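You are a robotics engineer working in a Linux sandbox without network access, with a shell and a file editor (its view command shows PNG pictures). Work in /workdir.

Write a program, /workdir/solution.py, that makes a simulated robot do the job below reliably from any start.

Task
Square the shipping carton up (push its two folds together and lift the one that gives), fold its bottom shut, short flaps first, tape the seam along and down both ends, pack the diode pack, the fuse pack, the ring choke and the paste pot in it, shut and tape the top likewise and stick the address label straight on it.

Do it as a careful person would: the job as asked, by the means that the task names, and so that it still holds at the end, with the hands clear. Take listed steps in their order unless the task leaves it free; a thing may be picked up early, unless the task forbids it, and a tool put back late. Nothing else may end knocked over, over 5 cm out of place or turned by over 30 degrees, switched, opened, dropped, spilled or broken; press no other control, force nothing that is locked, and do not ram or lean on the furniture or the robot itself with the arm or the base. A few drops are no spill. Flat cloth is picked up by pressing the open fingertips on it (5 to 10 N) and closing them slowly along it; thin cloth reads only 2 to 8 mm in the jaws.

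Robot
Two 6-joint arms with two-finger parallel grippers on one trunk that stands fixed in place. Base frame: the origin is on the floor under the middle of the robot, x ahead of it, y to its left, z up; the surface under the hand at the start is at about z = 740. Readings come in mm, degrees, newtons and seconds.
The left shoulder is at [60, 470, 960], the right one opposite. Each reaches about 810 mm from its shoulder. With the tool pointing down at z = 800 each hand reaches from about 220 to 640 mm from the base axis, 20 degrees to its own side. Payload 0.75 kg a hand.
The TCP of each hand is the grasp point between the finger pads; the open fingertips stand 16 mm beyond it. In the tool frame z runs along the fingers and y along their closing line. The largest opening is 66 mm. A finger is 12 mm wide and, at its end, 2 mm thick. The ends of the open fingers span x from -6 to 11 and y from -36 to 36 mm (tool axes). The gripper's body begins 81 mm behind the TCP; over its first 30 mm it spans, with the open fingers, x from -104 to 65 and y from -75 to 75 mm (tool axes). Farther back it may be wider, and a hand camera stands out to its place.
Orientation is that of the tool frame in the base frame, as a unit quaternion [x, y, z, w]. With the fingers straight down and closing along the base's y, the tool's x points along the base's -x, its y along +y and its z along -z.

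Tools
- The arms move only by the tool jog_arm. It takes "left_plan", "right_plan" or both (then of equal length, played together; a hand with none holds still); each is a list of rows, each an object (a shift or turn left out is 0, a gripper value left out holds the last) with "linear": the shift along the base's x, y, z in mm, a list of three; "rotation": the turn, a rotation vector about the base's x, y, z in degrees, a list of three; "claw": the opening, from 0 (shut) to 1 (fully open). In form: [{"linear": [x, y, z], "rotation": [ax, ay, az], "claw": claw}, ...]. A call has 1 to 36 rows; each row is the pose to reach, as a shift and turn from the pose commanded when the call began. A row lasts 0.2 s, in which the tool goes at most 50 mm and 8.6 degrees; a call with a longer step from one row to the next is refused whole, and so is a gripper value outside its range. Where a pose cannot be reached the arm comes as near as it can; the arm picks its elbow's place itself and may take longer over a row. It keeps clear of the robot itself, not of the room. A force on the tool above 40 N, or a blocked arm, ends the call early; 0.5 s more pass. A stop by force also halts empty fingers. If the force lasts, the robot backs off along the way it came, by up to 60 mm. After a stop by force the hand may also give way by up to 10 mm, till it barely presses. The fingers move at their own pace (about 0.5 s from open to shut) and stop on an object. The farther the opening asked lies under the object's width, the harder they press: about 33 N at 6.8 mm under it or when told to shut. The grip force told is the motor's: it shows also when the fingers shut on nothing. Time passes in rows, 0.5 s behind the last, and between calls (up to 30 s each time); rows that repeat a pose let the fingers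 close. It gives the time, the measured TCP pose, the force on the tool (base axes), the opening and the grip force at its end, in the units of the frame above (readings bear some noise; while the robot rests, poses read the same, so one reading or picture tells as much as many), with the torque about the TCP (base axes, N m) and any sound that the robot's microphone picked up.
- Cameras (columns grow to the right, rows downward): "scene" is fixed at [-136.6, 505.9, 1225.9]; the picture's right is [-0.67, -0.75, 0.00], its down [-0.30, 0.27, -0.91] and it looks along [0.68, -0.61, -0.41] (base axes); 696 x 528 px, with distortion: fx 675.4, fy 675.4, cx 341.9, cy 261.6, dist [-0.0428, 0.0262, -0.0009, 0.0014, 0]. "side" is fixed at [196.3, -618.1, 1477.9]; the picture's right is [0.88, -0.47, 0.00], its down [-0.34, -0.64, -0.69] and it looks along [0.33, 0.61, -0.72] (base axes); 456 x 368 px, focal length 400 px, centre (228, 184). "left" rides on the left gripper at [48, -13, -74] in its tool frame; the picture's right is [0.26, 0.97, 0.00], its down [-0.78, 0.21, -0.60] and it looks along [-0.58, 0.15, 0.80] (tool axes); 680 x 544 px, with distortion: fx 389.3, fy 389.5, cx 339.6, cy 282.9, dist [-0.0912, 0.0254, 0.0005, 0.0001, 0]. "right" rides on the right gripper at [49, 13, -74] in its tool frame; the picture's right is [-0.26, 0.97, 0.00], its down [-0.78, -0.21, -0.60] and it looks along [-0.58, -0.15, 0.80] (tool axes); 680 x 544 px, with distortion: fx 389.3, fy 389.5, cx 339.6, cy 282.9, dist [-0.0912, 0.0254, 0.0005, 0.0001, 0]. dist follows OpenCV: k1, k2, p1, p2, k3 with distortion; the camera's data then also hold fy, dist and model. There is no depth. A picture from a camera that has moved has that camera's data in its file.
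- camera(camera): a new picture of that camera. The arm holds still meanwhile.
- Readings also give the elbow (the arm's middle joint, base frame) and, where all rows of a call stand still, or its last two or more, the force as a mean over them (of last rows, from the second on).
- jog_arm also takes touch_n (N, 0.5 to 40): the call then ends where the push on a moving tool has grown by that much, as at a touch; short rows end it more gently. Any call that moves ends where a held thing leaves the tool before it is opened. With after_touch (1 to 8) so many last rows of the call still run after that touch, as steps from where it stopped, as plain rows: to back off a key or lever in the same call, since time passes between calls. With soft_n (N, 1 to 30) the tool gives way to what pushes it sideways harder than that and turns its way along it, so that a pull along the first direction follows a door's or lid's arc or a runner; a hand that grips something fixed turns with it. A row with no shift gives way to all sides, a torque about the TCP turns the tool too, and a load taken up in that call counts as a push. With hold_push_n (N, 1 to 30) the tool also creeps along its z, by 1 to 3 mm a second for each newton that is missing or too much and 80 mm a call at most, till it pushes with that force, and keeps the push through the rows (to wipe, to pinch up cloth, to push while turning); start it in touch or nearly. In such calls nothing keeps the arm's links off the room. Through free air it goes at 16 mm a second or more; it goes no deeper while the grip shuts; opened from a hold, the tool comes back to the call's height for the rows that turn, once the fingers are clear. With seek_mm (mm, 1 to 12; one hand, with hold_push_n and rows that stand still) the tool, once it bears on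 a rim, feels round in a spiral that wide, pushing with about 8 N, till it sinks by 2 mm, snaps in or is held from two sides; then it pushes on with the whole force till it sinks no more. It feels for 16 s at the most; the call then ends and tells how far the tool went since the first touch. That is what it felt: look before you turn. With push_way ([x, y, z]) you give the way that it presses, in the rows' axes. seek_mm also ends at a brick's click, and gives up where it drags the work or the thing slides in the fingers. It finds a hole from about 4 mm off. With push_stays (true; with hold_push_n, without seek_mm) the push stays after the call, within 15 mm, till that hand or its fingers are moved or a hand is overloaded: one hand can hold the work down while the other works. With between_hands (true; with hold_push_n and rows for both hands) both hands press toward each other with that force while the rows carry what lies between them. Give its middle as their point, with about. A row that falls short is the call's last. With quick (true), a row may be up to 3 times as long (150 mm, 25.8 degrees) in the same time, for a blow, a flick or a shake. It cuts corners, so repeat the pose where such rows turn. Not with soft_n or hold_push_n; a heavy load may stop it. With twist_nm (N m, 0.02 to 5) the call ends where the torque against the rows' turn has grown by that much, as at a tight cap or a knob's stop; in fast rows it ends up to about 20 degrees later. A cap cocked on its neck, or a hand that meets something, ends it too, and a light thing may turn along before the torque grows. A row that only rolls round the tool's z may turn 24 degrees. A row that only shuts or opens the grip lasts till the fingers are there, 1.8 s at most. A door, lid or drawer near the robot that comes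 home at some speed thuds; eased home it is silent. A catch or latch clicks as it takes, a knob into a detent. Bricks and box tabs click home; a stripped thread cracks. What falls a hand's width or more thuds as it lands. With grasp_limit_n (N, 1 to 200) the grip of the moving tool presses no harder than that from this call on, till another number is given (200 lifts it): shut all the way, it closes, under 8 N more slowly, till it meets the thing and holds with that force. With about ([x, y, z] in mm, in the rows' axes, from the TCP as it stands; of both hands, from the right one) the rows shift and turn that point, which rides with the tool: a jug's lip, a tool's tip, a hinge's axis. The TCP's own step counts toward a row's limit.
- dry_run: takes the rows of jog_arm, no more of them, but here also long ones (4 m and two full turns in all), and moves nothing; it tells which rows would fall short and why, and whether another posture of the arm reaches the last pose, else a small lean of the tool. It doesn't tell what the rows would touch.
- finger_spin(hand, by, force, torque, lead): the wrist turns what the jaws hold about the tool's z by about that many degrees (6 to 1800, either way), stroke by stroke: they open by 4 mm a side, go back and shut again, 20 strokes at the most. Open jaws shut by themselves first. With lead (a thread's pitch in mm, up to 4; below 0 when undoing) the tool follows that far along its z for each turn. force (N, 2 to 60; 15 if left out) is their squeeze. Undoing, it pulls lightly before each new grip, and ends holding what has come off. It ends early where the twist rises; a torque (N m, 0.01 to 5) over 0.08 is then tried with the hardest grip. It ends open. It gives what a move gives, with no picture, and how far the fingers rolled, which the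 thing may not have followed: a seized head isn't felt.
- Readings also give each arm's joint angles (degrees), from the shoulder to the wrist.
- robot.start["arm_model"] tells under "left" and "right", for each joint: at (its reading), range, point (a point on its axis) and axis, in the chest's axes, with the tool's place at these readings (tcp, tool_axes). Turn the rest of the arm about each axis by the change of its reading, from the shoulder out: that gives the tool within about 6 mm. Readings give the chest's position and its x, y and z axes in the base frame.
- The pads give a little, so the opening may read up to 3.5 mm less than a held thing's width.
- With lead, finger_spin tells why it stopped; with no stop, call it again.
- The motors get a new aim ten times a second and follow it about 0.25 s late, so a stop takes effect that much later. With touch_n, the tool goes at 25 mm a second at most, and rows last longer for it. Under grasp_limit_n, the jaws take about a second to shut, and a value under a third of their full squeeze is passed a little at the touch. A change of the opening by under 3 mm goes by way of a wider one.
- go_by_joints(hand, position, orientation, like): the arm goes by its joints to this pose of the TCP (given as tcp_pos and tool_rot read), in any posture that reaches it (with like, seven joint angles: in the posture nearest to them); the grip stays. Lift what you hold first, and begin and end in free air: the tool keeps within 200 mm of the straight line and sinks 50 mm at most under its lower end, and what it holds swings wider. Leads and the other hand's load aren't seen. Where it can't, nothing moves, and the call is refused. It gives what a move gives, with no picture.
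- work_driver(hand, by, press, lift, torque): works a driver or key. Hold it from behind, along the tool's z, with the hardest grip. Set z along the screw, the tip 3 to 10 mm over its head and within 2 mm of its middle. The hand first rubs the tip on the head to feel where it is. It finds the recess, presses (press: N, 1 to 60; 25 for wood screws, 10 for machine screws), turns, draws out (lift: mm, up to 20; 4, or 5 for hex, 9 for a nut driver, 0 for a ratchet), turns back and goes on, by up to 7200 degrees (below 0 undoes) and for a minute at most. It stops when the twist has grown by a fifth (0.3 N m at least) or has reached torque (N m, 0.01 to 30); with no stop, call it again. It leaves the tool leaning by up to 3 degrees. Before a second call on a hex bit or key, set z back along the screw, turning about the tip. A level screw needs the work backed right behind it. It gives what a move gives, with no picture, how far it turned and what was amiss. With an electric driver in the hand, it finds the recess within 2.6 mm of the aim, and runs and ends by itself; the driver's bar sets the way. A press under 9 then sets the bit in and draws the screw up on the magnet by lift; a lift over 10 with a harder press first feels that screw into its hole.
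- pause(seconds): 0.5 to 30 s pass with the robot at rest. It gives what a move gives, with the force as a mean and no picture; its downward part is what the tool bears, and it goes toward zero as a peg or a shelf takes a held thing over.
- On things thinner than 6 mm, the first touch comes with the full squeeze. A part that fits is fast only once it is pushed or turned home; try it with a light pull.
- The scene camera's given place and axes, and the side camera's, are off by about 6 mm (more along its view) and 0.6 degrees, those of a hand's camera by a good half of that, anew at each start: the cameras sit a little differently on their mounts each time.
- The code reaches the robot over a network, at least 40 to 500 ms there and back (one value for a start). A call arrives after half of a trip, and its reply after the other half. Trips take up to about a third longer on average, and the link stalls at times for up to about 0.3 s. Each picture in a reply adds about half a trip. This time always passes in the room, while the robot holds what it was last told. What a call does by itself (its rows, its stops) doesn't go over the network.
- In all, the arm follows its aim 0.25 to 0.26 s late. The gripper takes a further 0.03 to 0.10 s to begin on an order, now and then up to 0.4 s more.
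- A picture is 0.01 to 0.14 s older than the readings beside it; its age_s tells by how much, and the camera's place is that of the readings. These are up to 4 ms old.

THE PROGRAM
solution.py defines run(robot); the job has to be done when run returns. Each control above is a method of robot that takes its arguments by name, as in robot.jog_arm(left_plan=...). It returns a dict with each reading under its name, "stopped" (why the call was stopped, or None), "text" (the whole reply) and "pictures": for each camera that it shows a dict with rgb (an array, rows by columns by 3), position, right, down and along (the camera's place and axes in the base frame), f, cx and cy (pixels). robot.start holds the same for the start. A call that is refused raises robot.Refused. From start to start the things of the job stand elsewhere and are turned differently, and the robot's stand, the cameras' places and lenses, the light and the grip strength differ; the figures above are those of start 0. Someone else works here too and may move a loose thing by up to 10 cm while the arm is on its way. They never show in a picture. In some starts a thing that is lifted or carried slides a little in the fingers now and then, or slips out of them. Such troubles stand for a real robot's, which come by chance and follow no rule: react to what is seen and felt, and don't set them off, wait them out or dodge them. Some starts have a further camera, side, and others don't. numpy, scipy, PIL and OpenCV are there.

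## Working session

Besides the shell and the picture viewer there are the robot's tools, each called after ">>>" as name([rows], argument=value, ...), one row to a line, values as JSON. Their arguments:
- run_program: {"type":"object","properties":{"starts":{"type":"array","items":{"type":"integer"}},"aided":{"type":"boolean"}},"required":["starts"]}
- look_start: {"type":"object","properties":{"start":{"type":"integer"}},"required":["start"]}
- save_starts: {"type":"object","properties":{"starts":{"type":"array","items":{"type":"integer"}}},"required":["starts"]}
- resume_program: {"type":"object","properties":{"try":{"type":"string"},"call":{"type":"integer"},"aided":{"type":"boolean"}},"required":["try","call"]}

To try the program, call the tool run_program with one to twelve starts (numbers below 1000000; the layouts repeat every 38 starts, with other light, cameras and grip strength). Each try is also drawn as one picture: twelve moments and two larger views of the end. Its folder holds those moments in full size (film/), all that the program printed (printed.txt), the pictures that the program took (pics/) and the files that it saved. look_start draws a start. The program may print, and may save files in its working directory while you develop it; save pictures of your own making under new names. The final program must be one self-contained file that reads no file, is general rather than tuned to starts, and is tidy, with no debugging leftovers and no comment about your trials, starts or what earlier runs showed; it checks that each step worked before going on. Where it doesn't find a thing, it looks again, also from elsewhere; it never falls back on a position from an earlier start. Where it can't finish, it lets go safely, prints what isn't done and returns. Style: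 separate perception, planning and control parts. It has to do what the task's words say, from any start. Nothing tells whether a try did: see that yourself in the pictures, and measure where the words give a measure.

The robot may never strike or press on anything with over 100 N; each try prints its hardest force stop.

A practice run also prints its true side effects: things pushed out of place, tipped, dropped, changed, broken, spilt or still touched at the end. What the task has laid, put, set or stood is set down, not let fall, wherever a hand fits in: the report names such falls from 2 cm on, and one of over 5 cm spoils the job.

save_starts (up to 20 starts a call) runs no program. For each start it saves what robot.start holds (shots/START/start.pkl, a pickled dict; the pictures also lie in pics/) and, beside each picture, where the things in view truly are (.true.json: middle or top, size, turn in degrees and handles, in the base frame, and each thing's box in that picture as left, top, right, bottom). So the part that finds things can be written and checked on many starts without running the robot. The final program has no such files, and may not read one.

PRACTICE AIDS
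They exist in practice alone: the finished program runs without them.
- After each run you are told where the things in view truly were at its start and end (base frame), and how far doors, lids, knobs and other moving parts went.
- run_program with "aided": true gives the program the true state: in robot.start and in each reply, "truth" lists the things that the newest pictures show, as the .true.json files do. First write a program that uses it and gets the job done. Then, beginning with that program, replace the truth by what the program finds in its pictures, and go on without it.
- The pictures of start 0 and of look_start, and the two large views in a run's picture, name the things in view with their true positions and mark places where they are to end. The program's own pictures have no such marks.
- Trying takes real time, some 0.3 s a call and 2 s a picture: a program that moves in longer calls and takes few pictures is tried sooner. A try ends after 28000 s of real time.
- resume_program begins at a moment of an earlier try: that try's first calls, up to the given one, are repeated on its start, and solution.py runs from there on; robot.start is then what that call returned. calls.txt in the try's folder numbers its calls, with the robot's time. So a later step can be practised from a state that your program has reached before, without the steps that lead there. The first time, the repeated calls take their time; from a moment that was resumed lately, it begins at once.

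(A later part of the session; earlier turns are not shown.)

>>> run_program(starts=[81,87,88,91,93,95,96,99,100,101,104,106], aided=true)

```text
start 81: the program ran to its end; ended at 2113 s after 838 calls; force stops 0; side effects: none; picture: runs/078_start81/film.png
truly, at the start (base frame, mm): shipping carton middle [502.0, -166.0, 742.0], turned -112.0 degrees; diode pack middle [647.0, 193.0, 759.0], turned -86.0 degrees; shipping carton inside top [465.0, -151.0, 813.0], turned -112.0 degrees; fuse pack middle [653.0, 96.0, 760.0], turned -86.0 degrees; ring choke middle [571.0, 191.0, 756.0], turned -86.0 degrees; paste pot middle [577.0, 96.0, 760.0], turned -86.0 degrees; address label middle [392.0, 87.0, 815.0], turned -84.0 degrees; label feeder middle [418.0, 90.0, 777.0], turned -84.0 degrees; shipping carton left bottom flap middle [441.0, -109.0, 748.0], turned to 0.0 degrees (shut 90.0, open 0.0); shipping carton front bottom flap middle [426.0, -135.0, 742.0], turned to 0.0 degrees (shut 90.0, open 0.0); shipping carton back bottom flap middle [373.0, -265.0, 751.0], turned to 0.0 degrees (shut 90.0, open 0.0); shipping carton left wall middle [513.0, -138.0, 748.0], turned to 2.0 degrees (shut 90.0, open 0.0); shipping carton right bottom flap middle [366.0, -294.0, 744.0], turned to -0.0 degrees (shut 90.0, open 0.0); shipping carton back wall middle [449.0, -296.0, 751.0], turned to 178.0 degrees (shut 90.0, open 0.0); goods tray middle [611.0, 149.0, 746.0], turned -86.0 degrees; shipping carton right wall middle [437.0, -324.0, 744.0], turned to 2.0 degrees (shut 90.0, open 0.0)
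truly, at the end (base frame, mm): shipping carton middle [444.0, -169.0, 787.0], turned 174.0 degrees; diode pack middle [477.0, -75.0, 761.0], turned -94.0 degrees; shipping carton inside top [452.0, -97.0, 748.0], turned 174.0 degrees; fuse pack middle [416.0, -60.0, 762.0], turned -104.0 degrees; ring choke middle [464.0, -138.0, 757.0], turned 157.0 degrees; paste pot middle [409.0, -136.0, 762.0], turned 100.0 degrees; address label middle [449.0, -77.0, 835.0], turned -96.0 degrees; shipping carton front top flap middle [448.0, -133.0, 833.0], turned to 90.0 degrees (shut 90.0, open 0.0); shipping carton right top flap middle [383.0, -89.0, 829.0], turned to 89.7 degrees (shut 90.0, open 0.0); shipping carton right wall middle [348.0, -86.0, 787.0], turned to 87.5 degrees (shut 90.0, open 0.0); label feeder middle [396.0, 95.0, 777.0], turned -84.0 degrees; shipping carton left top flap middle [514.0, -106.0, 829.0], turned to 89.7 degrees (shut 90.0, open 0.0); shipping carton back top flap middle [450.0, -61.0, 833.0], turned to 90.0 degrees (shut 90.0, open 0.0); shipping carton front bottom flap middle [448.0, -133.0, 742.0], turned to 90.0 degrees (shut 90.0, open 0.0); red tape gun middle [550.0, -529.0, 769.0], turned -10.0 degrees; shipping carton left wall middle [550.0, -108.0, 787.0], turned to 87.5 degrees (shut 90.0, open 0.0)
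truly, parts that move: shipping carton left bottom flap turns from 90 (shut) to 0 (open) degrees: 0 at the start, 0 to 118.2 on the way, 89.7 at the end; shipping carton front bottom flap turns from 90 (shut) to 0 (open) degrees: 0 at the start, -0.4 to 90.4 on the way, 90 at the end; shipping carton back bottom flap turns from 90 (shut) to 0 (open) degrees: 0 at the start, -1 to 90.4 on the way, 90 at the end; shipping carton left wall turns from 90 (shut) to 0 (open) degrees: 2 at the start, 2 to 135 on the way, 87.5 at the end; shipping carton right bottom flap turns from 90 (shut) to 0 (open) degrees: -0 at the start, -0.1 to 126.4 on the way, 89.7 at the end; shipping carton back wall turns from 90 (shut) to 0 (open) degrees: 178 at the start, 45 to 178 on the way, 92.5 at the end; shipping carton right wall turns from 90 (shut) to 0 (open) degrees: 2 at the start, 2 to 135 on the way, 87.5 at the end; shipping carton right top flap turns from 90 (shut) to 0 (open) degrees: -0 at the start, -0.1 to 117.9 on the way, 89.7 at the end

start 87: the program ran to its end; ended at 1749 s after 795 calls; force stops 0; side effects: none; picture: runs/078_start87/film.png
truly, at the start (base frame, mm): shipping carton middle [450.0, -51.0, 742.0], turned -82.0 degrees; diode pack middle [609.0, 203.0, 759.0], turned 98.0 degrees; shipping carton inside top [411.0, -57.0, 813.0], turned -82.0 degrees; fuse pack middle [596.0, 299.0, 760.0], turned 98.0 degrees; ring choke middle [685.0, 210.0, 756.0], turned 98.0 degrees; paste pot middle [672.0, 304.0, 760.0], turned 98.0 degrees; address label middle [430.0, 141.0, 815.0], turned -96.0 degrees; label feeder middle [456.0, 138.0, 777.0], turned -96.0 degrees; shipping carton left bottom flap middle [369.0, -32.0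, 748.0], turned to 0.0 degrees (shut 90.0, open 0.0); shipping carton front bottom flap middle [369.0, -62.0, 742.0], turned to 0.0 degrees (shut 90.0, open 0.0); shipping carton left wall middle [446.0, -21.0, 748.0], turned to 2.0 degrees (shut 90.0, open 0.0); shipping carton back bottom flap middle [388.0, -201.0, 751.0], turned to 0.0 degrees (shut 90.0, open 0.0); shipping carton right bottom flap middle [396.0, -230.0, 744.0], turned to -0.0 degrees (shut 90.0, open 0.0); shipping carton back wall middle [469.0, -190.0, 751.0], turned to 178.0 degrees (shut 90.0, open 0.0); shipping carton left top flap middle [523.0, -11.0, 748.0], turned to 0.0 degrees (shut 90.0, open 0.0); shipping carton front top flap middle [531.0, -40.0, 742.0], turned to 0.0 degrees (shut 90.0, open 0.0)
truly, at the end (base frame, mm): shipping carton middle [400.0, -203.0, 787.0], turned 155.0 degrees; diode pack middle [461.0, -122.0, 760.0], turned 68.0 degrees; shipping carton inside top [430.0, -138.0, 748.0], turned 155.0 degrees; fuse pack middle [410.0, -90.0, 762.0], turned 65.0 degrees; ring choke middle [429.0, -181.0, 757.0], turned -67.0 degrees; paste pot middle [377.0, -163.0, 762.0], turned -55.0 degrees; address label middle [434.0, -118.0, 835.0], turned -114.0 degrees; shipping carton front top flap middle [415.0, -171.0, 833.0], turned to 90.2 degrees (shut 90.0, open 0.0); red tape gun middle [503.0, -441.0, 769.0], turned 16.0 degrees; shipping carton left top flap middle [486.0, -166.0, 829.0], turned to 89.8 degrees (shut 90.0, open 0.0); shipping carton right top flap middle [367.0, -108.0, 829.0], turned to 89.8 degrees (shut 90.0, open 0.0); shipping carton back top flap middle [439.0, -103.0, 833.0], turned to 90.2 degrees (shut 90.0, open 0.0); label feeder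 middle [445.0, 145.0, 777.0], turned -98.0 degrees; shipping carton front bottom flap middle [415.0, -171.0, 742.0], turned to 90.0 degrees (shut 90.0, open 0.0); shipping carton left wall middle [520.0, -179.0, 787.0], turned to 87.2 degrees (shut 90.0, open 0.0); shipping carton right wall middle [334.0, -94.0, 787.0], turned to 87.2 degrees (shut 90.0, open 0.0)
truly, parts that move: shipping carton left bottom flap turns from 90 (shut) to 0 (open) degrees: 0 at the start, 0 to 125.9 on the way, 89.7 at the end; shipping carton front bottom flap turns from 90 (shut) to 0 (open) degrees: 0 at the start, -0.3 to 90.4 on the way, 90 at the end; shipping carton left wall turns from 90 (shut) to 0 (open) degrees: 2 at the start, 2 to 135 on the way, 87.2 at the end; shipping carton back bottom flap turns from 90 (shut) to 0 (open) degrees: 0 at the start, -0.5 to 90.5 on the way, 90 at the end; shipping carton right bottom flap turns from 90 (shut) to 0 (open) degrees: -0 at the start, -0 to 126 on the way, 89.7 at the end; shipping carton back wall turns from 90 (shut) to 0 (open) degrees: 178 at the start, 45 to 178 on the way, 92.8 at the end; shipping carton left top flap turns from 90 (shut) to 0 (open) degrees: 0 at the start, -0.2 to 131.5 on the way, 89.8 at the end; shipping carton front top flap turns from 90 (shut) to 0 (open) degrees: 0 at the start, -0.8 to 90.4 on the way, 90.2 at the end

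start 88: the program ran to its end; ended at 1881 s after 885 calls; force stops 0; side effects: none; picture: runs/078_start88/film.png
truly, at the start (base frame, mm): shipping carton middle [466.0, -124.0, 742.0], turned -103.0 degrees; diode pack middle [608.0, 157.0, 759.0], turned -90.0 degrees; shipping carton inside top [427.0, -114.0, 813.0], turned -103.0 degrees; fuse pack middle [608.0, 60.0, 760.0], turned -90.0 degrees; ring choke middle [532.0, 160.0, 756.0], turned -90.0 degrees; paste pot middle [532.0, 65.0, 760.0], turned -90.0 degrees; address label middle [337.0, 132.0, 815.0], turned -88.0 degrees; shipping carton back bottom flap middle [354.0, -241.0, 751.0], turned to 0.0 degrees (shut 90.0, open 0.0); shipping carton front bottom flap middle [387.0, -105.0, 742.0], turned to 0.0 degrees (shut 90.0, open 0.0); shipping carton left bottom flap middle [398.0, -76.0, 748.0], turned to 0.0 degrees (shut 90.0, open 0.0); shipping carton right bottom flap middle [351.0, -271.0, 744.0], turned to -0.0 degrees (shut 90.0, open 0.0); shipping carton back wall middle [433.0, -260.0, 751.0], turned to 178.0 degrees (shut 90.0, open 0.0); shipping carton left wall middle [473.0, -94.0, 748.0], turned to 2.0 degrees (shut 90.0, open 0.0); shipping carton right wall middle [426.0, -289.0, 744.0], turned to 2.0 degrees (shut 90.0, open 0.0); shipping carton back top flap middle [512.0, -279.0, 751.0], turned to 0.0 degrees (shut 90.0, open 0.0); shipping carton left top flap middle [548.0, -112.0, 748.0], turned to 0.0 degrees (shut 90.0, open 0.0)
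truly, at the end (base frame, mm): shipping carton middle [406.0, -200.0, 787.0], turned 155.0 degrees; diode pack middle [468.0, -117.0, 760.0], turned 68.0 degrees; shipping carton inside top [436.0, -135.0, 748.0], turned 155.0 degrees; fuse pack middle [425.0, -86.0, 761.0], turned 68.0 degrees; ring choke middle [433.0, -183.0, 757.0], turned 122.0 degrees; paste pot middle [381.0, -158.0, 762.0], turned 121.0 degrees; address label middle [447.0, -116.0, 835.0], turned -114.0 degrees; shipping carton front top flap middle [421.0, -167.0, 833.0], turned to 90.1 degrees (shut 90.0, open 0.0); shipping carton left top flap middle [493.0, -162.0, 829.0], turned to 89.9 degrees (shut 90.0, open 0.0); shipping carton right top flap middle [374.0, -104.0, 829.0], turned to 89.9 degrees (shut 90.0, open 0.0); label feeder middle [359.0, 134.0, 777.0], turned -87.0 degrees; shipping carton back top flap middle [446.0, -99.0, 833.0], turned to 90.2 degrees (shut 90.0, open 0.0); shipping carton front bottom flap middle [421.0, -167.0, 742.0], turned to 90.0 degrees (shut 90.0, open 0.0); shipping carton left wall middle [526.0, -176.0, 787.0], turned to 87.3 degrees (shut 90.0, open 0.0); shipping carton right wall middle [341.0, -91.0, 787.0], turned to 87.3 degrees (shut 90.0, open 0.0); shipping carton left bottom flap middle [493.0, -162.0, 745.0], turned to 89.7 degrees (shut 90.0, open 0.0)
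truly, parts that move: shipping carton back bottom flap turns from 90 (shut) to 0 (open) degrees: 0 at the start, -3.3 to 90.5 on the way, 90 at the end; shipping carton front bottom flap turns from 90 (shut) to 0 (open) degrees: 0 at the start, -2.5 to 90.4 on the way, 90 at the end; shipping carton left bottom flap turns from 90 (shut) to 0 (open) degrees: 0 at the start, 0 to 118 on the way, 89.7 at the end; shipping carton right bottom flap turns from 90 (shut) to 0 (open) degrees: -0 at the start, -0 to 125.8 on the way, 89.7 at the end; shipping carton back wall turns from 90 (shut) to 0 (open) degrees: 178 at the start, 45 to 178 on the way, 92.7 at the end; shipping carton left wall turns from 90 (shut) to 0 (open) degrees: 2 at the start, 2 to 135 on the way, 87.3 at the end; shipping carton right wall turns from 90 (shut) to 0 (open) degrees: 2 at the start, 2 to 135 on the way, 87.3 at the end; shipping carton back top flap turns from 90 (shut) to 0 (open) degrees: 0 at the start, -1.5 to 90.4 on the way, 90.2 at the end

start 91: the program ran to its end; ended at 2655 s after 1046 calls; force stops 1, the hardest at 42 N; side effects: none; picture: runs/078_start91/film.png
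truly, at the start (base frame, mm): shipping carton middle [412.0, -207.0, 742.0], turned -96.0 degrees; diode pack middle [632.0, 81.0, 759.0], turned -160.0 degrees; shipping carton inside top [373.0, -203.0, 813.0], turned -96.0 degrees; fuse pack middle [541.0, 48.0, 760.0], turned -160.0 degrees; ring choke middle [610.0, 154.0, 756.0], turned -160.0 degrees; paste pot middle [520.0, 122.0, 760.0], turned -160.0 degrees; address label middle [331.0, -1.0, 815.0], turned -107.0 degrees; shipping carton left bottom flap middle [338.0, -169.0, 748.0], turned to 0.0 degrees (shut 90.0, open 0.0); shipping carton left wall middle [415.0, -177.0, 748.0], turned to 2.0 degrees (shut 90.0, open 0.0); shipping carton front bottom flap middle [331.0, -198.0, 742.0], turned to 0.0 degrees (shut 90.0, open 0.0); shipping carton left top flap middle [492.0, -185.0, 748.0], turned to 0.0 degrees (shut 90.0, open 0.0); label feeder middle [356.0, -9.0, 777.0], turned -107.0 degrees; shipping carton front top flap middle [493.0, -215.0, 742.0], turned to 0.0 degrees (shut 90.0, open 0.0); shipping carton back bottom flap middle [316.0, -338.0, 751.0], turned to 0.0 degrees (shut 90.0, open 0.0); shipping carton back wall middle [397.0, -346.0, 751.0], turned to 178.0 degrees (shut 90.0, open 0.0); shipping carton right bottom flap middle [317.0, -368.0, 744.0], turned to -0.0 degrees (shut 90.0, open 0.0)
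truly, at the end (base frame, mm): shipping carton middle [432.0, -253.0, 787.0], turned -174.0 degrees; diode pack middle [443.0, -151.0, 760.0], turned -81.0 degrees; shipping carton inside top [425.0, -181.0, 748.0], turned -174.0 degrees; fuse pack middle [383.0, -151.0, 762.0], turned -88.0 degrees; ring choke middle [449.0, -225.0, 757.0], turned 72.0 degrees; paste pot middle [391.0, -229.0, 762.0], turned -58.0 degrees; address label middle [420.0, -164.0, 836.0], turned -83.0 degrees; shipping carton front top flap middle [428.0, -217.0, 833.0], turned to 90.1 degrees (shut 90.0, open 0.0); shipping carton right top flap middle [355.0, -187.0, 829.0], turned to 89.7 degrees (shut 90.0, open 0.0); shipping carton right wall middle [320.0, -193.0, 787.0], turned to 87.3 degrees (shut 90.0, open 0.0); shipping carton back top flap middle [414.0, -146.0, 833.0], turned to 90.1 degrees (shut 90.0, open 0.0); shipping carton left top flap middle [487.0, -176.0, 829.0], turned to 89.7 degrees (shut 90.0, open 0.0); red tape gun middle [458.0, -524.0, 769.0], turned 10.0 degrees; shipping carton right bottom flap middle [355.0, -187.0, 745.0], turned to 89.7 degrees (shut 90.0, open 0.0); shipping carton front bottom flap middle [428.0, -217.0, 742.0], turned to 90.0 degrees (shut 90.0, open 0.0); shipping carton back wall middle [411.0, -111.0, 787.0], turned to 92.7 degrees (shut 90.0, open 0.0)
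truly, parts that move: shipping carton left bottom flap turns from 90 (shut) to 0 (open) degrees: 0 at the start, -0.5 to 125.8 on the way, 89.7 at the end; shipping carton left wall turns from 90 (shut) to 0 (open) degrees: 2 at the start, 2 to 92.1 on the way, 87.3 at the end; shipping carton front bottom flap turns from 90 (shut) to 0 (open) degrees: 0 at the start, -0.5 to 90.4 on the way, 90 at the end; shipping carton left top flap turns from 90 (shut) to 0 (open) degrees: 0 at the start, 0 to 131.9 on the way, 89.7 at the end; shipping carton front top flap turns from 90 (shut) to 0 (open) degrees: 0 at the start, -1.4 to 90.4 on the way, 90.1 at the end; shipping carton back bottom flap turns from 90 (shut) to 0 (open) degrees: 0 at the start, -0.8 to 90.5 on the way, 90 at the end; shipping carton back wall turns from 90 (shut) to 0 (open) degrees: 178 at the start, 45 to 178 on the way, 92.7 at the end; shipping carton right bottom flap turns from 90 (shut) to 0 (open) degrees: -0 at the start, -0 to 125.8 on the way, 89.7 at the end

start 93: the program ran to its end; ended at 2027 s after 884 calls; force stops 0; side effects: none; picture: runs/078_start93/film.png
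truly, at the start (base frame, mm): shipping carton middle [501.0, -147.0, 742.0], turned -95.0 degrees; diode pack middle [608.0, 207.0, 759.0], turned -90.0 degrees; shipping carton inside top [461.0, -144.0, 813.0], turned -95.0 degrees; fuse pack middle [608.0, 110.0, 760.0], turned -90.0 degrees; ring choke middle [532.0, 210.0, 756.0], turned -90.0 degrees; paste pot middle [532.0, 115.0, 760.0], turned -90.0 degrees; address label middle [374.0, 112.0, 815.0], turned -95.0 degrees; label feeder middle [400.0, 110.0, 777.0], turned -95.0 degrees; shipping carton left bottom flap middle [426.0, -111.0, 748.0], turned to 0.0 degrees (shut 90.0, open 0.0); shipping carton front bottom flap middle [420.0, -141.0, 742.0], turned to 0.0 degrees (shut 90.0, open 0.0); goods tray middle [570.0, 165.0, 746.0], turned -90.0 degrees; shipping carton back bottom flap middle [409.0, -280.0, 751.0], turned to 0.0 degrees (shut 90.0, open 0.0); shipping carton left wall middle [503.0, -117.0, 748.0], turned to 2.0 degrees (shut 90.0, open 0.0); shipping carton right bottom flap middle [410.0, -311.0, 744.0], turned to -0.0 degrees (shut 90.0, open 0.0); shipping carton back wall middle [490.0, -287.0, 751.0], turned to 178.0 degrees (shut 90.0, open 0.0); shipping carton left top flap middle [580.0, -123.0, 748.0], turned to 0.0 degrees (shut 90.0, open 0.0)
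truly, at the end (base frame, mm): shipping carton middle [395.0, -179.0, 787.0], turned 155.0 degrees; diode pack middle [456.0, -99.0, 761.0], turned -120.0 degrees; shipping carton inside top [425.0, -114.0, 748.0], turned 155.0 degrees; fuse pack middle [406.0, -65.0, 762.0], turned -116.0 degrees; ring choke middle [421.0, -160.0, 757.0], turned -179.0 degrees; paste pot middle [372.0, -136.0, 762.0], turned 63.0 degrees; address label middle [431.0, -93.0, 835.0], turned -114.0 degrees; shipping carton front top flap middle [410.0, -146.0, 833.0], turned to 90.1 degrees (shut 90.0, open 0.0); red tape gun middle [484.0, -460.0, 769.0], turned -9.0 degrees; shipping carton left top flap middle [482.0, -142.0, 829.0], turned to 89.8 degrees (shut 90.0, open 0.0); shipping carton right top flap middle [363.0, -83.0, 829.0], turned to 89.8 degrees (shut 90.0, open 0.0); label feeder middle [379.0, 115.0, 777.0], turned -97.0 degrees; shipping carton back top flap middle [435.0, -78.0, 833.0], turned to 90.1 degrees (shut 90.0, open 0.0); shipping carton front bottom flap middle [410.0, -146.0, 742.0], turned to 90.0 degrees (shut 90.0, open 0.0); shipping carton left wall middle [515.0, -156.0, 787.0], turned to 87.2 degrees (shut 90.0, open 0.0); shipping carton right wall middle [330.0, -69.0, 787.0], turned to 87.2 degrees (shut 90.0, open 0.0)
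truly, parts that move: shipping carton left bottom flap turns from 90 (shut) to 0 (open) degrees: 0 at the start, 0 to 118.4 on the way, 89.7 at the end; shipping carton front bottom flap turns from 90 (shut) to 0 (open) degrees: 0 at the start, -3.5 to 90.4 on the way, 90 at the end; shipping carton back bottom flap turns from 90 (shut) to 0 (open) degrees: 0 at the start, -4.8 to 90.5 on the way, 90 at the end; shipping carton left wall turns from 90 (shut) to 0 (open) degrees: 2 at the start, 2 to 135 on the way, 87.2 at the end; shipping carton right bottom flap turns from 90 (shut) to 0 (open) degrees: -0 at the start, -0.4 to 125.4 on the way, 89.7 at the end; shipping carton back wall turns from 90 (shut) to 0 (open) degrees: 178 at the start, 45 to 178 on the way, 92.8 at the end; shipping carton left top flap turns from 90 (shut) to 0 (open) degrees: 0 at the start, 0 to 126.6 on the way, 89.8 at the end; shipping carton right wall turns from 90 (shut) to 0 (open) degrees: 2 at the start, 2 to 135 on the way, 87.2 at the end

start 95: the program ran to its end; ended at 2019 s after 798 calls; force stops 0; side effects: none; picture: runs/078_start95/film.png
truly, at the start (base frame, mm): shipping carton middle [492.0, -42.0, 742.0], turned -90.0 degrees; diode pack middle [608.0, 257.0, 759.0], turned -90.0 degrees; shipping carton inside top [453.0, -42.0, 813.0], turned -90.0 degrees; fuse pack middle [608.0, 160.0, 760.0], turned -90.0 degrees; ring choke middle [532.0, 260.0, 756.0], turned -90.0 degrees; paste pot middle [532.0, 165.0, 760.0], turned -90.0 degrees; address label middle [354.0, 152.0, 815.0], turned -82.0 degrees; label feeder middle [379.0, 155.0, 777.0], turned -82.0 degrees; shipping carton left bottom flap middle [415.0, -11.0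, 748.0], turned to 0.0 degrees (shut 90.0, open 0.0); shipping carton front bottom flap middle [411.0, -41.0, 742.0], turned to 0.0 degrees (shut 90.0, open 0.0); shipping carton back bottom flap middle [410.0, -181.0, 751.0], turned to 0.0 degrees (shut 90.0, open 0.0); goods tray middle [570.0, 215.0, 746.0], turned -90.0 degrees; shipping carton right bottom flap middle [414.0, -211.0, 744.0], turned to -0.0 degrees (shut 90.0, open 0.0); shipping carton left wall middle [492.0, -12.0, 748.0], turned to 2.0 degrees (shut 90.0, open 0.0); shipping carton back wall middle [492.0, -182.0, 751.0], turned to 178.0 degrees (shut 90.0, open 0.0); shipping carton right wall middle [491.0, -212.0, 744.0], turned to 2.0 degrees (shut 90.0, open 0.0)
truly, at the end (base frame, mm): shipping carton middle [399.0, -201.0, 787.0], turned 155.0 degrees; diode pack middle [458.0, -123.0, 760.0], turned 60.0 degrees; shipping carton inside top [429.0, -136.0, 748.0], turned 155.0 degrees; fuse pack middle [408.0, -87.0, 762.0], turned 62.0 degrees; ring choke middle [425.0, -185.0, 757.0], turned 161.0 degrees; paste pot middle [375.0, -158.0, 762.0], turned 140.0 degrees; address label middle [436.0, -111.0, 835.0], turned -113.0 degrees; shipping carton front top flap middle [414.0, -169.0, 833.0], turned to 90.1 degrees (shut 90.0, open 0.0); red tape gun middle [489.0, -408.0, 769.0], turned 21.0 degrees; label feeder middle [370.0, 158.0, 777.0], turned -82.0 degrees; shipping carton left top flap middle [486.0, -163.0, 829.0], turned to 89.8 degrees (shut 90.0, open 0.0); shipping carton right top flap middle [367.0, -106.0, 829.0], turned to 89.8 degrees (shut 90.0, open 0.0); shipping carton back top flap middle [439.0, -100.0, 833.0], turned to 90.1 degrees (shut 90.0, open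 0.0); shipping carton front bottom flap middle [414.0, -169.0, 742.0], turned to 90.0 degrees (shut 90.0, open 0.0); shipping carton left wall middle [519.0, -177.0, 787.0], turned to 87.4 degrees (shut 90.0, open 0.0); shipping carton right wall middle [334.0, -92.0, 787.0], turned to 87.4 degrees (shut 90.0, open 0.0)
truly, parts that move: shipping carton left bottom flap turns from 90 (shut) to 0 (open) degrees: 0 at the start, 0 to 118.3 on the way, 89.7 at the end; shipping carton front bottom flap turns from 90 (shut) to 0 (open) degrees: 0 at the start, -2.5 to 90.4 on the way, 90 at the end; shipping carton back bottom flap turns from 90 (shut) to 0 (open) degrees: 0 at the start, -2.7 to 90.5 on the way, 90 at the end; shipping carton right bottom flap turns from 90 (shut) to 0 (open) degrees: -0 at the start, -0.2 to 125.9 on the way, 89.7 at the end; shipping carton left wall turns from 90 (shut) to 0 (open) degrees: 2 at the start, 2 to 135 on the way, 87.4 at the end; shipping carton back wall turns from 90 (shut) to 0 (open) degrees: 178 at the start, 45 to 178 on the way, 92.6 at the end; shipping carton right wall turns from 90 (shut) to 0 (open) degrees: 2 at the start, 2 to 135 on the way, 87.4 at the end; shipping carton left top flap turns from 90 (shut) to 0 (open) degrees: 0 at the start, 0 to 131.6 on the way, 89.8 at the end

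start 96: the program ran to its end; ended at 1996 s after 892 calls; force stops 1, the hardest at 50 N; side effects: none; picture: runs/078_start96/film.png
truly, at the start (base frame, mm): shipping carton middle [455.0, -115.0, 742.0], turned -90.0 degrees; diode pack middle [646.0, 143.0, 759.0], turned 161.0 degrees; shipping carton inside top [415.0, -115.0, 813.0], turned -90.0 degrees; fuse pack middle [555.0, 175.0, 760.0], turned 161.0 degrees; ring choke middle [674.0, 214.0, 756.0], turned 161.0 degrees; paste pot middle [584.0, 245.0, 760.0], turned 161.0 degrees; address label middle [364.0, 150.0, 815.0], turned -90.0 degrees; label feeder middle [390.0, 150.0, 777.0], turned -90.0 degrees; shipping carton left bottom flap middle [378.0, -85.0, 748.0], turned to 0.0 degrees (shut 90.0, open 0.0); shipping carton front bottom flap middle [374.0, -115.0, 742.0], turned to 0.0 degrees (shut 90.0, open 0.0); shipping carton left wall middle [455.0, -85.0, 748.0], turned to 2.0 degrees (shut 90.0, open 0.0); shipping carton back bottom flap middle [374.0, -255.0, 751.0], turned to 0.0 degrees (shut 90.0, open 0.0); shipping carton right bottom flap middle [377.0, -285.0, 744.0], turned to -0.0 degrees (shut 90.0, open 0.0); shipping carton back wall middle [455.0, -255.0, 751.0], turned to 178.0 degrees (shut 90.0, open 0.0); shipping carton left top flap middle [532.0, -85.0, 748.0], turned to 0.0 degrees (shut 90.0, open 0.0); shipping carton right wall middle [455.0, -285.0, 744.0], turned to 2.0 degrees (shut 90.0, open 0.0)
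truly, at the end (base frame, mm): shipping carton middle [404.0, -179.0, 787.0], turned 155.0 degrees; diode pack middle [465.0, -100.0, 760.0], turned -113.0 degrees; shipping carton inside top [435.0, -114.0, 748.0], turned 155.0 degrees; fuse pack middle [414.0, -65.0, 762.0], turned -122.0 degrees; ring choke middle [432.0, -162.0, 757.0], turned 59.0 degrees; paste pot middle [379.0, -136.0, 762.0], turned 18.0 degrees; address label middle [440.0, -91.0, 835.0], turned -114.0 degrees; shipping carton front top flap middle [419.0, -146.0, 833.0], turned to 90.1 degrees (shut 90.0, open 0.0); label feeder middle [372.0, 158.0, 777.0], turned -98.0 degrees; red tape gun middle [492.0, -482.0, 769.0], turned -1.0 degrees; shipping carton left top flap middle [491.0, -142.0, 829.0], turned to 89.8 degrees (shut 90.0, open 0.0); shipping carton right top flap middle [373.0, -83.0, 829.0], turned to 89.8 degrees (shut 90.0, open 0.0); shipping carton back top flap middle [444.0, -78.0, 833.0], turned to 90.2 degrees (shut 90.0, open 0.0); shipping carton front bottom flap middle [419.0, -146.0, 742.0], turned to 90.0 degrees (shut 90.0, open 0.0); shipping carton left wall middle [524.0, -156.0, 787.0], turned to 87.2 degrees (shut 90.0, open 0.0); shipping carton right wall middle [340.0, -69.0, 787.0], turned to 87.2 degrees (shut 90.0, open 0.0)
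truly, parts that move: shipping carton left bottom flap turns from 90 (shut) to 0 (open) degrees: 0 at the start, 0 to 124.7 on the way, 89.7 at the end; shipping carton front bottom flap turns from 90 (shut) to 0 (open) degrees: 0 at the start, -1.3 to 90.4 on the way, 90 at the end; shipping carton left wall turns from 90 (shut) to 0 (open) degrees: 2 at the start, 2 to 135 on the way, 87.2 at the end; shipping carton back bottom flap turns from 90 (shut) to 0 (open) degrees: 0 at the start, -0.5 to 90.5 on the way, 90 at the end; shipping carton right bottom flap turns from 90 (shut) to 0 (open) degrees: -0 at the start, -0 to 126.5 on the way, 89.7 at the end; shipping carton back wall turns from 90 (shut) to 0 (open) degrees: 178 at the start, 45 to 178 on the way, 92.8 at the end; shipping carton left top flap turns from 90 (shut) to 0 (open) degrees: 0 at the start, 0 to 126.9 on the way, 89.8 at the end; shipping carton right wall turns from 90 (shut) to 0 (open) degrees: 2 at the start, 2 to 135 on the way, 87.2 at the end

start 99: the program ran to its end; ended at 2039 s after 865 calls; force stops 0; side effects: none; picture: runs/078_start99/film.png
truly, at the start (base frame, mm): shipping carton middle [488.0, -82.0, 742.0], turned -78.0 degrees; diode pack middle [605.0, 228.0, 759.0], turned -2.0 degrees; shipping carton inside top [449.0, -90.0, 813.0], turned -78.0 degrees; fuse pack middle [702.0, 225.0, 760.0], turned -2.0 degrees; ring choke middle [600.0, 152.0, 756.0], turned -2.0 degrees; paste pot middle [695.0, 149.0, 760.0], turned -2.0 degrees; address label middle [397.0, 135.0, 815.0], turned -95.0 degrees; shipping carton front bottom flap middle [408.0, -99.0, 742.0], turned to 0.0 degrees (shut 90.0, open 0.0); shipping carton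 left bottom flap middle [406.0, -68.0, 748.0], turned to 0.0 degrees (shut 90.0, open 0.0); shipping carton back bottom flap middle [437.0, -236.0, 751.0], turned to 0.0 degrees (shut 90.0, open 0.0); shipping carton right bottom flap middle [447.0, -264.0, 744.0], turned to -0.0 degrees (shut 90.0, open 0.0); label feeder middle [423.0, 133.0, 777.0], turned -95.0 degrees; shipping carton left wall middle [481.0, -52.0, 748.0], turned to 2.0 degrees (shut 90.0, open 0.0); shipping carton back wall middle [517.0, -219.0, 751.0], turned to 178.0 degrees (shut 90.0, open 0.0); shipping carton right wall middle [523.0, -248.0, 744.0], turned to 2.0 degrees (shut 90.0, open 0.0); shipping carton left top flap middle [557.0, -36.0, 748.0], turned to 0.0 degrees (shut 90.0, open 0.0)
truly, at the end (base frame, mm): shipping carton middle [403.0, -197.0, 787.0], turned 156.0 degrees; diode pack middle [462.0, -116.0, 760.0], turned 59.0 degrees; shipping carton inside top [432.0, -132.0, 748.0], turned 156.0 degrees; fuse pack middle [422.0, -84.0, 761.0], turned 69.0 degrees; ring choke middle [430.0, -178.0, 757.0], turned -138.0 degrees; paste pot middle [378.0, -154.0, 762.0], turned -157.0 degrees; address label middle [433.0, -109.0, 835.0], turned -113.0 degrees; shipping carton front top flap middle [418.0, -165.0, 833.0], turned to 90.1 degrees (shut 90.0, open 0.0); red tape gun middle [491.0, -447.0, 769.0], turned 3.0 degrees; shipping carton left top flap middle [489.0, -159.0, 829.0], turned to 89.8 degrees (shut 90.0, open 0.0); shipping carton right top flap middle [370.0, -102.0, 829.0], turned to 89.8 degrees (shut 90.0, open 0.0); shipping carton back top flap middle [441.0, -96.0, 833.0], turned to 90.1 degrees (shut 90.0, open 0.0); label feeder middle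 [409.0, 140.0, 777.0], turned -95.0 degrees; shipping carton front bottom flap middle [418.0, -165.0, 742.0], turned to 90.0 degrees (shut 90.0, open 0.0); shipping carton left wall middle [522.0, -172.0, 787.0], turned to 87.3 degrees (shut 90.0, open 0.0); shipping carton right wall middle [337.0, -89.0, 787.0], turned to 87.3 degrees (shut 90.0, open 0.0)
truly, parts that move: shipping carton front bottom flap turns from 90 (shut) to 0 (open) degrees: 0 at the start, -0.9 to 90.4 on the way, 90 at the end; shipping carton left bottom flap turns from 90 (shut) to 0 (open) degrees: 0 at the start, 0 to 125.1 on the way, 89.7 at the end; shipping carton back bottom flap turns from 90 (shut) to 0 (open) degrees: 0 at the start, -1.4 to 90.5 on the way, 90 at the end; shipping carton right bottom flap turns from 90 (shut) to 0 (open) degrees: -0 at the start, -0 to 126 on the way, 89.7 at the end; shipping carton left wall turns from 90 (shut) to 0 (open) degrees: 2 at the start, 2 to 135 on the way, 87.3 at the end; shipping carton back wall turns from 90 (shut) to 0 (open) degrees: 178 at the start, 45 to 178 on the way, 92.7 at the end; shipping carton right wall turns from 90 (shut) to 0 (open) degrees: 2 at the start, 2 to 135 on the way, 87.3 at the end; shipping carton left top flap turns from 90 (shut) to 0 (open) degrees: 0 at the start, 0 to 126.5 on the way, 89.8 at the end

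start 100: the program ran to its end; ended at 2230 s after 939 calls; force stops 0; side effects: none; picture: runs/078_start100/film.png
truly, at the start (base frame, mm): shipping carton middle [459.0, -163.0, 742.0], turned -104.0 degrees; diode pack middle [628.0, 92.0, 759.0], turned 175.0 degrees; shipping carton inside top [421.0, -154.0, 813.0], turned -104.0 degrees; fuse pack middle [531.0, 100.0, 760.0], turned 175.0 degrees; ring choke middle [637.0, 167.0, 756.0], turned 175.0 degrees; paste pot middle [542.0, 175.0, 760.0], turned 175.0 degrees; address label middle [359.0, 48.0, 815.0], turned -66.0 degrees; label feeder middle [383.0, 59.0, 777.0], turned -66.0 degrees; shipping carton back bottom flap middle [347.0, -280.0, 751.0], turned to 0.0 degrees (shut 90.0, open 0.0); shipping carton front bottom flap middle [380.0, -144.0, 742.0], turned to 0.0 degrees (shut 90.0, open 0.0); shipping carton left bottom flap middle [391.0, -116.0, 748.0], turned to 0.0 degrees (shut 90.0, open 0.0); shipping carton back wall middle [426.0, -299.0, 751.0], turned to 178.0 degrees (shut 90.0, open 0.0); shipping carton left wall middle [466.0, -134.0, 748.0], turned to 2.0 degrees (shut 90.0, open 0.0); shipping carton right bottom flap middle [343.0, -310.0, 744.0], turned to -0.0 degrees (shut 90.0, open 0.0); shipping carton right wall middle [419.0, -329.0, 744.0], turned to 2.0 degrees (shut 90.0, open 0.0); shipping carton left top flap middle [542.0, -153.0, 748.0], turned to 0.0 degrees (shut 90.0, open 0.0)
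truly, at the end (base frame, mm): shipping carton middle [415.0, -204.0, 787.0], turned 168.0 degrees; diode pack middle [457.0, -114.0, 760.0], turned -100.0 degrees; shipping carton inside top [431.0, -134.0, 748.0], turned 168.0 degrees; fuse pack middle [401.0, -92.0, 762.0], turned -102.0 degrees; ring choke middle [436.0, -183.0, 757.0], turned 90.0 degrees; paste pot middle [385.0, -169.0, 762.0], turned 74.0 degrees; address label middle [429.0, -111.0, 836.0], turned -102.0 degrees; shipping carton front top flap middle [423.0, -169.0, 833.0], turned to 90.1 degrees (shut 90.0, open 0.0); red tape gun middle [429.0, -486.0, 769.0], turned 17.0 degrees; shipping carton right top flap middle [363.0, -118.0, 829.0], turned to 89.7 degrees (shut 90.0, open 0.0); shipping carton right wall middle [328.0, -112.0, 787.0], turned to 87.4 degrees (shut 90.0, open 0.0); shipping carton back top flap middle [432.0, -97.0, 833.0], turned to 90.0 degrees (shut 90.0, open 0.0); shipping carton front bottom flap middle [423.0, -169.0, 742.0], turned to 90.0 degrees (shut 90.0, open 0.0); shipping carton left wall middle [527.0, -155.0, 787.0], turned to 87.4 degrees (shut 90.0, open 0.0); shipping carton left bottom flap middle [492.0, -149.0, 745.0], turned to 89.7 degrees (shut 90.0, open 0.0); label feeder middle [380.0, 62.0, 777.0], turned -67.0 degrees
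truly, parts that move: shipping carton back bottom flap turns from 90 (shut) to 0 (open) degrees: 0 at the start, -3.9 to 90.5 on the way, 90 at the end; shipping carton front bottom flap turns from 90 (shut) to 0 (open) degrees: 0 at the start, -3.4 to 90.4 on the way, 90 at the end; shipping carton left bottom flap turns from 90 (shut) to 0 (open) degrees: 0 at the start, 0 to 117.2 on the way, 89.7 at the end; shipping carton back wall turns from 90 (shut) to 0 (open) degrees: 178 at the start, 45 to 178 on the way, 92.6 at the end; shipping carton left wall turns from 90 (shut) to 0 (open) degrees: 2 at the start, 2 to 135 on the way, 87.4 at the end; shipping carton right bottom flap turns from 90 (shut) to 0 (open) degrees: -0 at the start, -0.3 to 126 on the way, 89.7 at the end; shipping carton right wall turns from 90 (shut) to 0 (open) degrees: 2 at the start, 2 to 135 on the way, 87.4 at the end; shipping carton left top flap turns from 90 (shut) to 0 (open) degrees: 0 at the start, -0.1 to 131.8 on the way, 89.7 at the end

start 101: the program ran to its end; ended at 1940 s after 800 calls; force stops 0; side effects: none; picture: runs/078_start101/film.png
truly, at the start (base frame, mm): shipping carton middle [455.0, -60.0, 742.0], turned -87.0 degrees; diode pack middle [538.0, 130.0, 759.0], turned 94.0 degrees; shipping carton inside top [415.0, -62.0, 813.0], turned -87.0 degrees; fuse pack middle [532.0, 227.0, 760.0], turned 94.0 degrees; ring choke middle [614.0, 132.0, 756.0], turned 94.0 degrees; paste pot middle [608.0, 227.0, 760.0], turned 94.0 degrees; address label middle [348.0, 150.0, 815.0], turned -93.0 degrees; shipping carton front bottom flap middle [373.0, -64.0, 742.0], turned to 0.0 degrees (shut 90.0, open 0.0); shipping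 carton back bottom flap middle [381.0, -204.0, 751.0], turned to 0.0 degrees (shut 90.0, open 0.0); shipping carton left bottom flap middle [376.0, -34.0, 748.0], turned to 0.0 degrees (shut 90.0, open 0.0); shipping carton right bottom flap middle [386.0, -234.0, 744.0], turned to -0.0 degrees (shut 90.0, open 0.0); label feeder middle [374.0, 149.0, 777.0], turned -93.0 degrees; shipping carton back wall middle [462.0, -200.0, 751.0], turned to 178.0 degrees (shut 90.0, open 0.0); shipping carton left wall middle [453.0, -30.0, 748.0], turned to 2.0 degrees (shut 90.0, open 0.0); shipping carton right wall middle [463.0, -230.0, 744.0], turned to 2.0 degrees (shut 90.0, open 0.0); shipping carton left top flap middle [530.0, -26.0, 748.0], turned to 0.0 degrees (shut 90.0, open 0.0)
truly, at the end (base frame, mm): shipping carton middle [405.0, -196.0, 787.0], turned 157.0 degrees; diode pack middle [470.0, -116.0, 761.0], turned -113.0 degrees; shipping carton inside top [433.0, -130.0, 748.0], turned 157.0 degrees; fuse pack middle [419.0, -87.0, 761.0], turned 70.0 degrees; ring choke middle [432.0, -176.0, 757.0], turned -78.0 degrees; paste pot middle [381.0, -154.0, 762.0], turned -57.0 degrees; address label middle [439.0, -107.0, 835.0], turned -111.0 degrees; shipping carton front top flap middle [419.0, -163.0, 833.0], turned to 90.1 degrees (shut 90.0, open 0.0); red tape gun middle [488.0, -479.0, 769.0], turned -4.0 degrees; shipping carton left top flap middle [491.0, -156.0, 829.0], turned to 89.8 degrees (shut 90.0, open 0.0); shipping carton right top flap middle [370.0, -101.0, 829.0], turned to 89.8 degrees (shut 90.0, open 0.0); label feeder middle [361.0, 153.0, 777.0], turned -93.0 degrees; shipping carton back top flap middle [442.0, -94.0,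 833.0], turned to 90.2 degrees (shut 90.0, open 0.0); shipping carton front bottom flap middle [419.0, -163.0, 742.0], turned to 90.0 degrees (shut 90.0, open 0.0); shipping carton left wall middle [524.0, -168.0, 787.0], turned to 87.3 degrees (shut 90.0, open 0.0); shipping carton right wall middle [337.0, -89.0, 787.0], turned to 87.3 degrees (shut 90.0, open 0.0)
truly, parts that move: shipping carton front bottom flap turns from 90 (shut) to 0 (open) degrees: 0 at the start, -0.4 to 90.4 on the way, 90 at the end; shipping carton back bottom flap turns from 90 (shut) to 0 (open) degrees: 0 at the start, -1.1 to 90.5 on the way, 90 at the end; shipping carton left bottom flap turns from 90 (shut) to 0 (open) degrees: 0 at the start, 0 to 125.1 on the way, 89.7 at the end; shipping carton right bottom flap turns from 90 (shut) to 0 (open) degrees: -0 at the start, -0 to 126.1 on the way, 89.7 at the end; shipping carton back wall turns from 90 (shut) to 0 (open) degrees: 178 at the start, 45 to 178 on the way, 92.7 at the end; shipping carton left wall turns from 90 (shut) to 0 (open) degrees: 2 at the start, 2 to 135 on the way, 87.3 at the end; shipping carton right wall turns from 90 (shut) to 0 (open) degrees: 2 at the start, 2 to 135 on the way, 87.3 at the end; shipping carton left top flap turns from 90 (shut) to 0 (open) degrees: 0 at the start, -0.1 to 131.6 on the way, 89.8 at the end

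start 104: the program ran to its end; ended at 2322 s after 980 calls; force stops 0; side effects: none; picture: runs/078_start104/film.png
truly, at the start (base frame, mm): shipping carton middle [430.0, -131.0, 742.0], turned -82.0 degrees; diode pack middle [564.0, 170.0, 759.0], turned 82.0 degrees; shipping carton inside top [391.0, -136.0, 813.0], turned -82.0 degrees; fuse pack middle [577.0, 266.0, 760.0], turned 82.0 degrees; ring choke middle [639.0, 157.0, 756.0], turned 82.0 degrees; paste pot middle [652.0, 251.0, 760.0], turned 82.0 degrees; address label middle [373.0, 101.0, 815.0], turned -96.0 degrees; label feeder middle [399.0, 98.0, 777.0], turned -96.0 degrees; shipping carton left bottom flap middle [349.0, -111.0, 748.0], turned to 0.0 degrees (shut 90.0, open 0.0); shipping carton front bottom flap middle [350.0, -142.0, 742.0], turned to 0.0 degrees (shut 90.0, open 0.0); shipping carton left wall middle [426.0, -101.0, 748.0], turned to 2.0 degrees (shut 90.0, open 0.0); shipping carton back bottom flap middle [368.0, -280.0, 751.0], turned to 0.0 degrees (shut 90.0, open 0.0); shipping carton back wall middle [449.0, -269.0, 751.0], turned to 178.0 degrees (shut 90.0, open 0.0); shipping carton right bottom flap middle [376.0, -310.0, 744.0], turned to -0.0 degrees (shut 90.0, open 0.0); goods tray middle [607.0, 207.0, 746.0], turned 82.0 degrees; shipping carton left top flap middle [503.0, -91.0, 748.0], turned to 0.0 degrees (shut 90.0, open 0.0)
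truly, at the end (base frame, mm): shipping carton middle [396.0, -205.0, 787.0], turned 156.0 degrees; diode pack middle [454.0, -124.0, 760.0], turned 69.0 degrees; shipping carton inside top [425.0, -139.0, 748.0], turned 156.0 degrees; fuse pack middle [412.0, -96.0, 761.0], turned 69.0 degrees; ring choke middle [424.0, -187.0, 757.0], turned -64.0 degrees; paste pot middle [374.0, -165.0, 762.0], turned -72.0 degrees; address label middle [428.0, -116.0, 835.0], turned -113.0 degrees; shipping carton front top flap middle [410.0, -172.0, 833.0], turned to 90.1 degrees (shut 90.0, open 0.0); red tape gun middle [443.0, -519.0, 769.0], turned -10.0 degrees; shipping carton left top flap middle [482.0, -166.0, 829.0], turned to 89.8 degrees (shut 90.0, open 0.0); shipping carton right top flap middle [362.0, -110.0, 829.0], turned to 89.8 degrees (shut 90.0, open 0.0); shipping carton back top flap middle [433.0, -104.0, 833.0], turned to 90.1 degrees (shut 90.0, open 0.0); shipping carton front bottom flap middle [410.0, -172.0, 742.0], turned to 90.0 degrees (shut 90.0, open 0.0); label feeder middle [375.0, 112.0, 777.0], turned -98.0 degrees; shipping carton left wall middle [515.0, -179.0, 787.0], turned to 87.3 degrees (shut 90.0, open 0.0); shipping carton right wall middle [329.0, -97.0, 787.0], turned to 87.3 degrees (shut 90.0, open 0.0)
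truly, parts that move: shipping carton left bottom flap turns from 90 (shut) to 0 (open) degrees: 0 at the start, 0 to 117.2 on the way, 89.7 at the end; shipping carton front bottom flap turns from 90 (shut) to 0 (open) degrees: 0 at the start, -2.6 to 90.4 on the way, 90 at the end; shipping carton left wall turns from 90 (shut) to 0 (open) degrees: 2 at the start, 2 to 135 on the way, 87.3 at the end; shipping carton back bottom flap turns from 90 (shut) to 0 (open) degrees: 0 at the start, -3.8 to 90.5 on the way, 90 at the end; shipping carton back wall turns from 90 (shut) to 0 (open) degrees: 178 at the start, 45 to 178 on the way, 92.7 at the end; shipping carton right bottom flap turns from 90 (shut) to 0 (open) degrees: -0 at the start, -0 to 126.1 on the way, 89.7 at the end; shipping carton left top flap turns from 90 (shut) to 0 (open) degrees: 0 at the start, -0.1 to 131.7 on the way, 89.8 at the end; shipping carton right wall turns from 90 (shut) to 0 (open) degrees: 2 at the start, 2 to 135 on the way, 87.3 at the end

start 106: the program ran to its end; ended at 1831 s after 862 calls; force stops 0; side effects: none; picture: runs/078_start106/film.png
truly, at the start (base frame, mm): shipping carton middle [393.0, -150.0, 742.0], turned -76.0 degrees; diode pack middle [541.0, 217.0, 759.0], turned -8.0 degrees; shipping carton inside top [355.0, -160.0, 813.0], turned -76.0 degrees; fuse pack middle [637.0, 204.0, 760.0], turned -8.0 degrees; ring choke middle [527.0, 143.0, 756.0], turned -8.0 degrees; paste pot middle [621.0, 129.0, 760.0], turned -8.0 degrees; address label middle [340.0, 132.0, 815.0], turned -114.0 degrees; shipping carton left wall middle [386.0, -121.0, 748.0], turned to 2.0 degrees (shut 90.0, open 0.0); shipping carton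 left bottom flap middle [311.0, -140.0, 748.0], turned to 0.0 degrees (shut 90.0, open 0.0); shipping carton left top flap middle [461.0, -102.0, 748.0], turned to 0.0 degrees (shut 90.0, open 0.0); shipping carton front bottom flap middle [315.0, -170.0, 742.0], turned to 0.0 degrees (shut 90.0, open 0.0); shipping carton front top flap middle [472.0, -130.0, 742.0], turned to 0.0 degrees (shut 90.0, open 0.0); shipping carton back wall middle [428.0, -286.0, 751.0], turned to 178.0 degrees (shut 90.0, open 0.0); shipping carton back bottom flap middle [350.0, -306.0, 751.0], turned to 0.0 degrees (shut 90.0, open 0.0); shipping carton back top flap middle [507.0, -265.0, 751.0], turned to 0.0 degrees (shut 90.0, open 0.0); shipping carton right wall middle [436.0, -315.0, 744.0], turned to 2.0 degrees (shut 90.0, open 0.0)
truly, at the end (base frame, mm): shipping carton middle [392.0, -202.0, 787.0], turned 157.0 degrees; diode pack middle [449.0, -117.0, 760.0], turned 70.0 degrees; shipping carton inside top [419.0, -136.0, 748.0], turned 157.0 degrees; fuse pack middle [395.0, -92.0, 762.0], turned -111.0 degrees; ring choke middle [420.0, -184.0, 757.0], turned 143.0 degrees; paste pot middle [366.0, -164.0, 762.0], turned -176.0 degrees; address label middle [426.0, -116.0, 835.0], turned -111.0 degrees; shipping carton front top flap middle [405.0, -169.0, 833.0], turned to 90.2 degrees (shut 90.0, open 0.0); red tape gun middle [445.0, -480.0, 769.0], turned -13.0 degrees; shipping carton left top flap middle [477.0, -162.0, 829.0], turned to 89.9 degrees (shut 90.0, open 0.0); shipping carton right top flap middle [356.0, -108.0, 829.0], turned to 89.9 degrees (shut 90.0, open 0.0); shipping carton back top flap middle [427.0, -100.0, 833.0], turned to 90.2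 degrees (shut 90.0, open 0.0); shipping carton front bottom flap middle [405.0, -169.0, 742.0], turned to 90.0 degrees (shut 90.0, open 0.0); label feeder middle [371.0, 127.0, 777.0], turned -112.0 degrees; shipping carton left wall middle [510.0, -174.0, 787.0], turned to 87.3 degrees (shut 90.0, open 0.0); shipping carton right wall middle [322.0, -96.0, 787.0], turned to 87.3 degrees (shut 90.0, open 0.0)
truly, parts that move: shipping carton left wall turns from 90 (shut) to 0 (open) degrees: 2 at the start, 2 to 134 on the way, 87.3 at the end; shipping carton left bottom flap turns from 90 (shut) to 0 (open) degrees: 0 at the start, 0 to 117.2 on the way, 89.7 at the end; shipping carton left top flap turns from 90 (shut) to 0 (open) degrees: 0 at the start, 0 to 131.7 on the way, 89.9 at the end; shipping carton front bottom flap turns from 90 (shut) to 0 (open) degrees: 0 at the start, -3.6 to 90.4 on the way, 90 at the end; shipping carton front top flap turns from 90 (shut) to 0 (open) degrees: 0 at the start, -1.5 to 90.4 on the way, 90.2 at the end; shipping carton back wall turns from 90 (shut) to 0 (open) degrees: 178 at the start, 45 to 178 on the way, 92.7 at the end; shipping carton back bottom flap turns from 90 (shut) to 0 (open) degrees: 0 at the start, -4.7 to 90.5 on the way, 90 at the end; shipping carton back top flap turns from 90 (shut) to 0 (open) degrees: 0 at the start, -1.6 to 90.3 on the way, 90.2 at the end
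```

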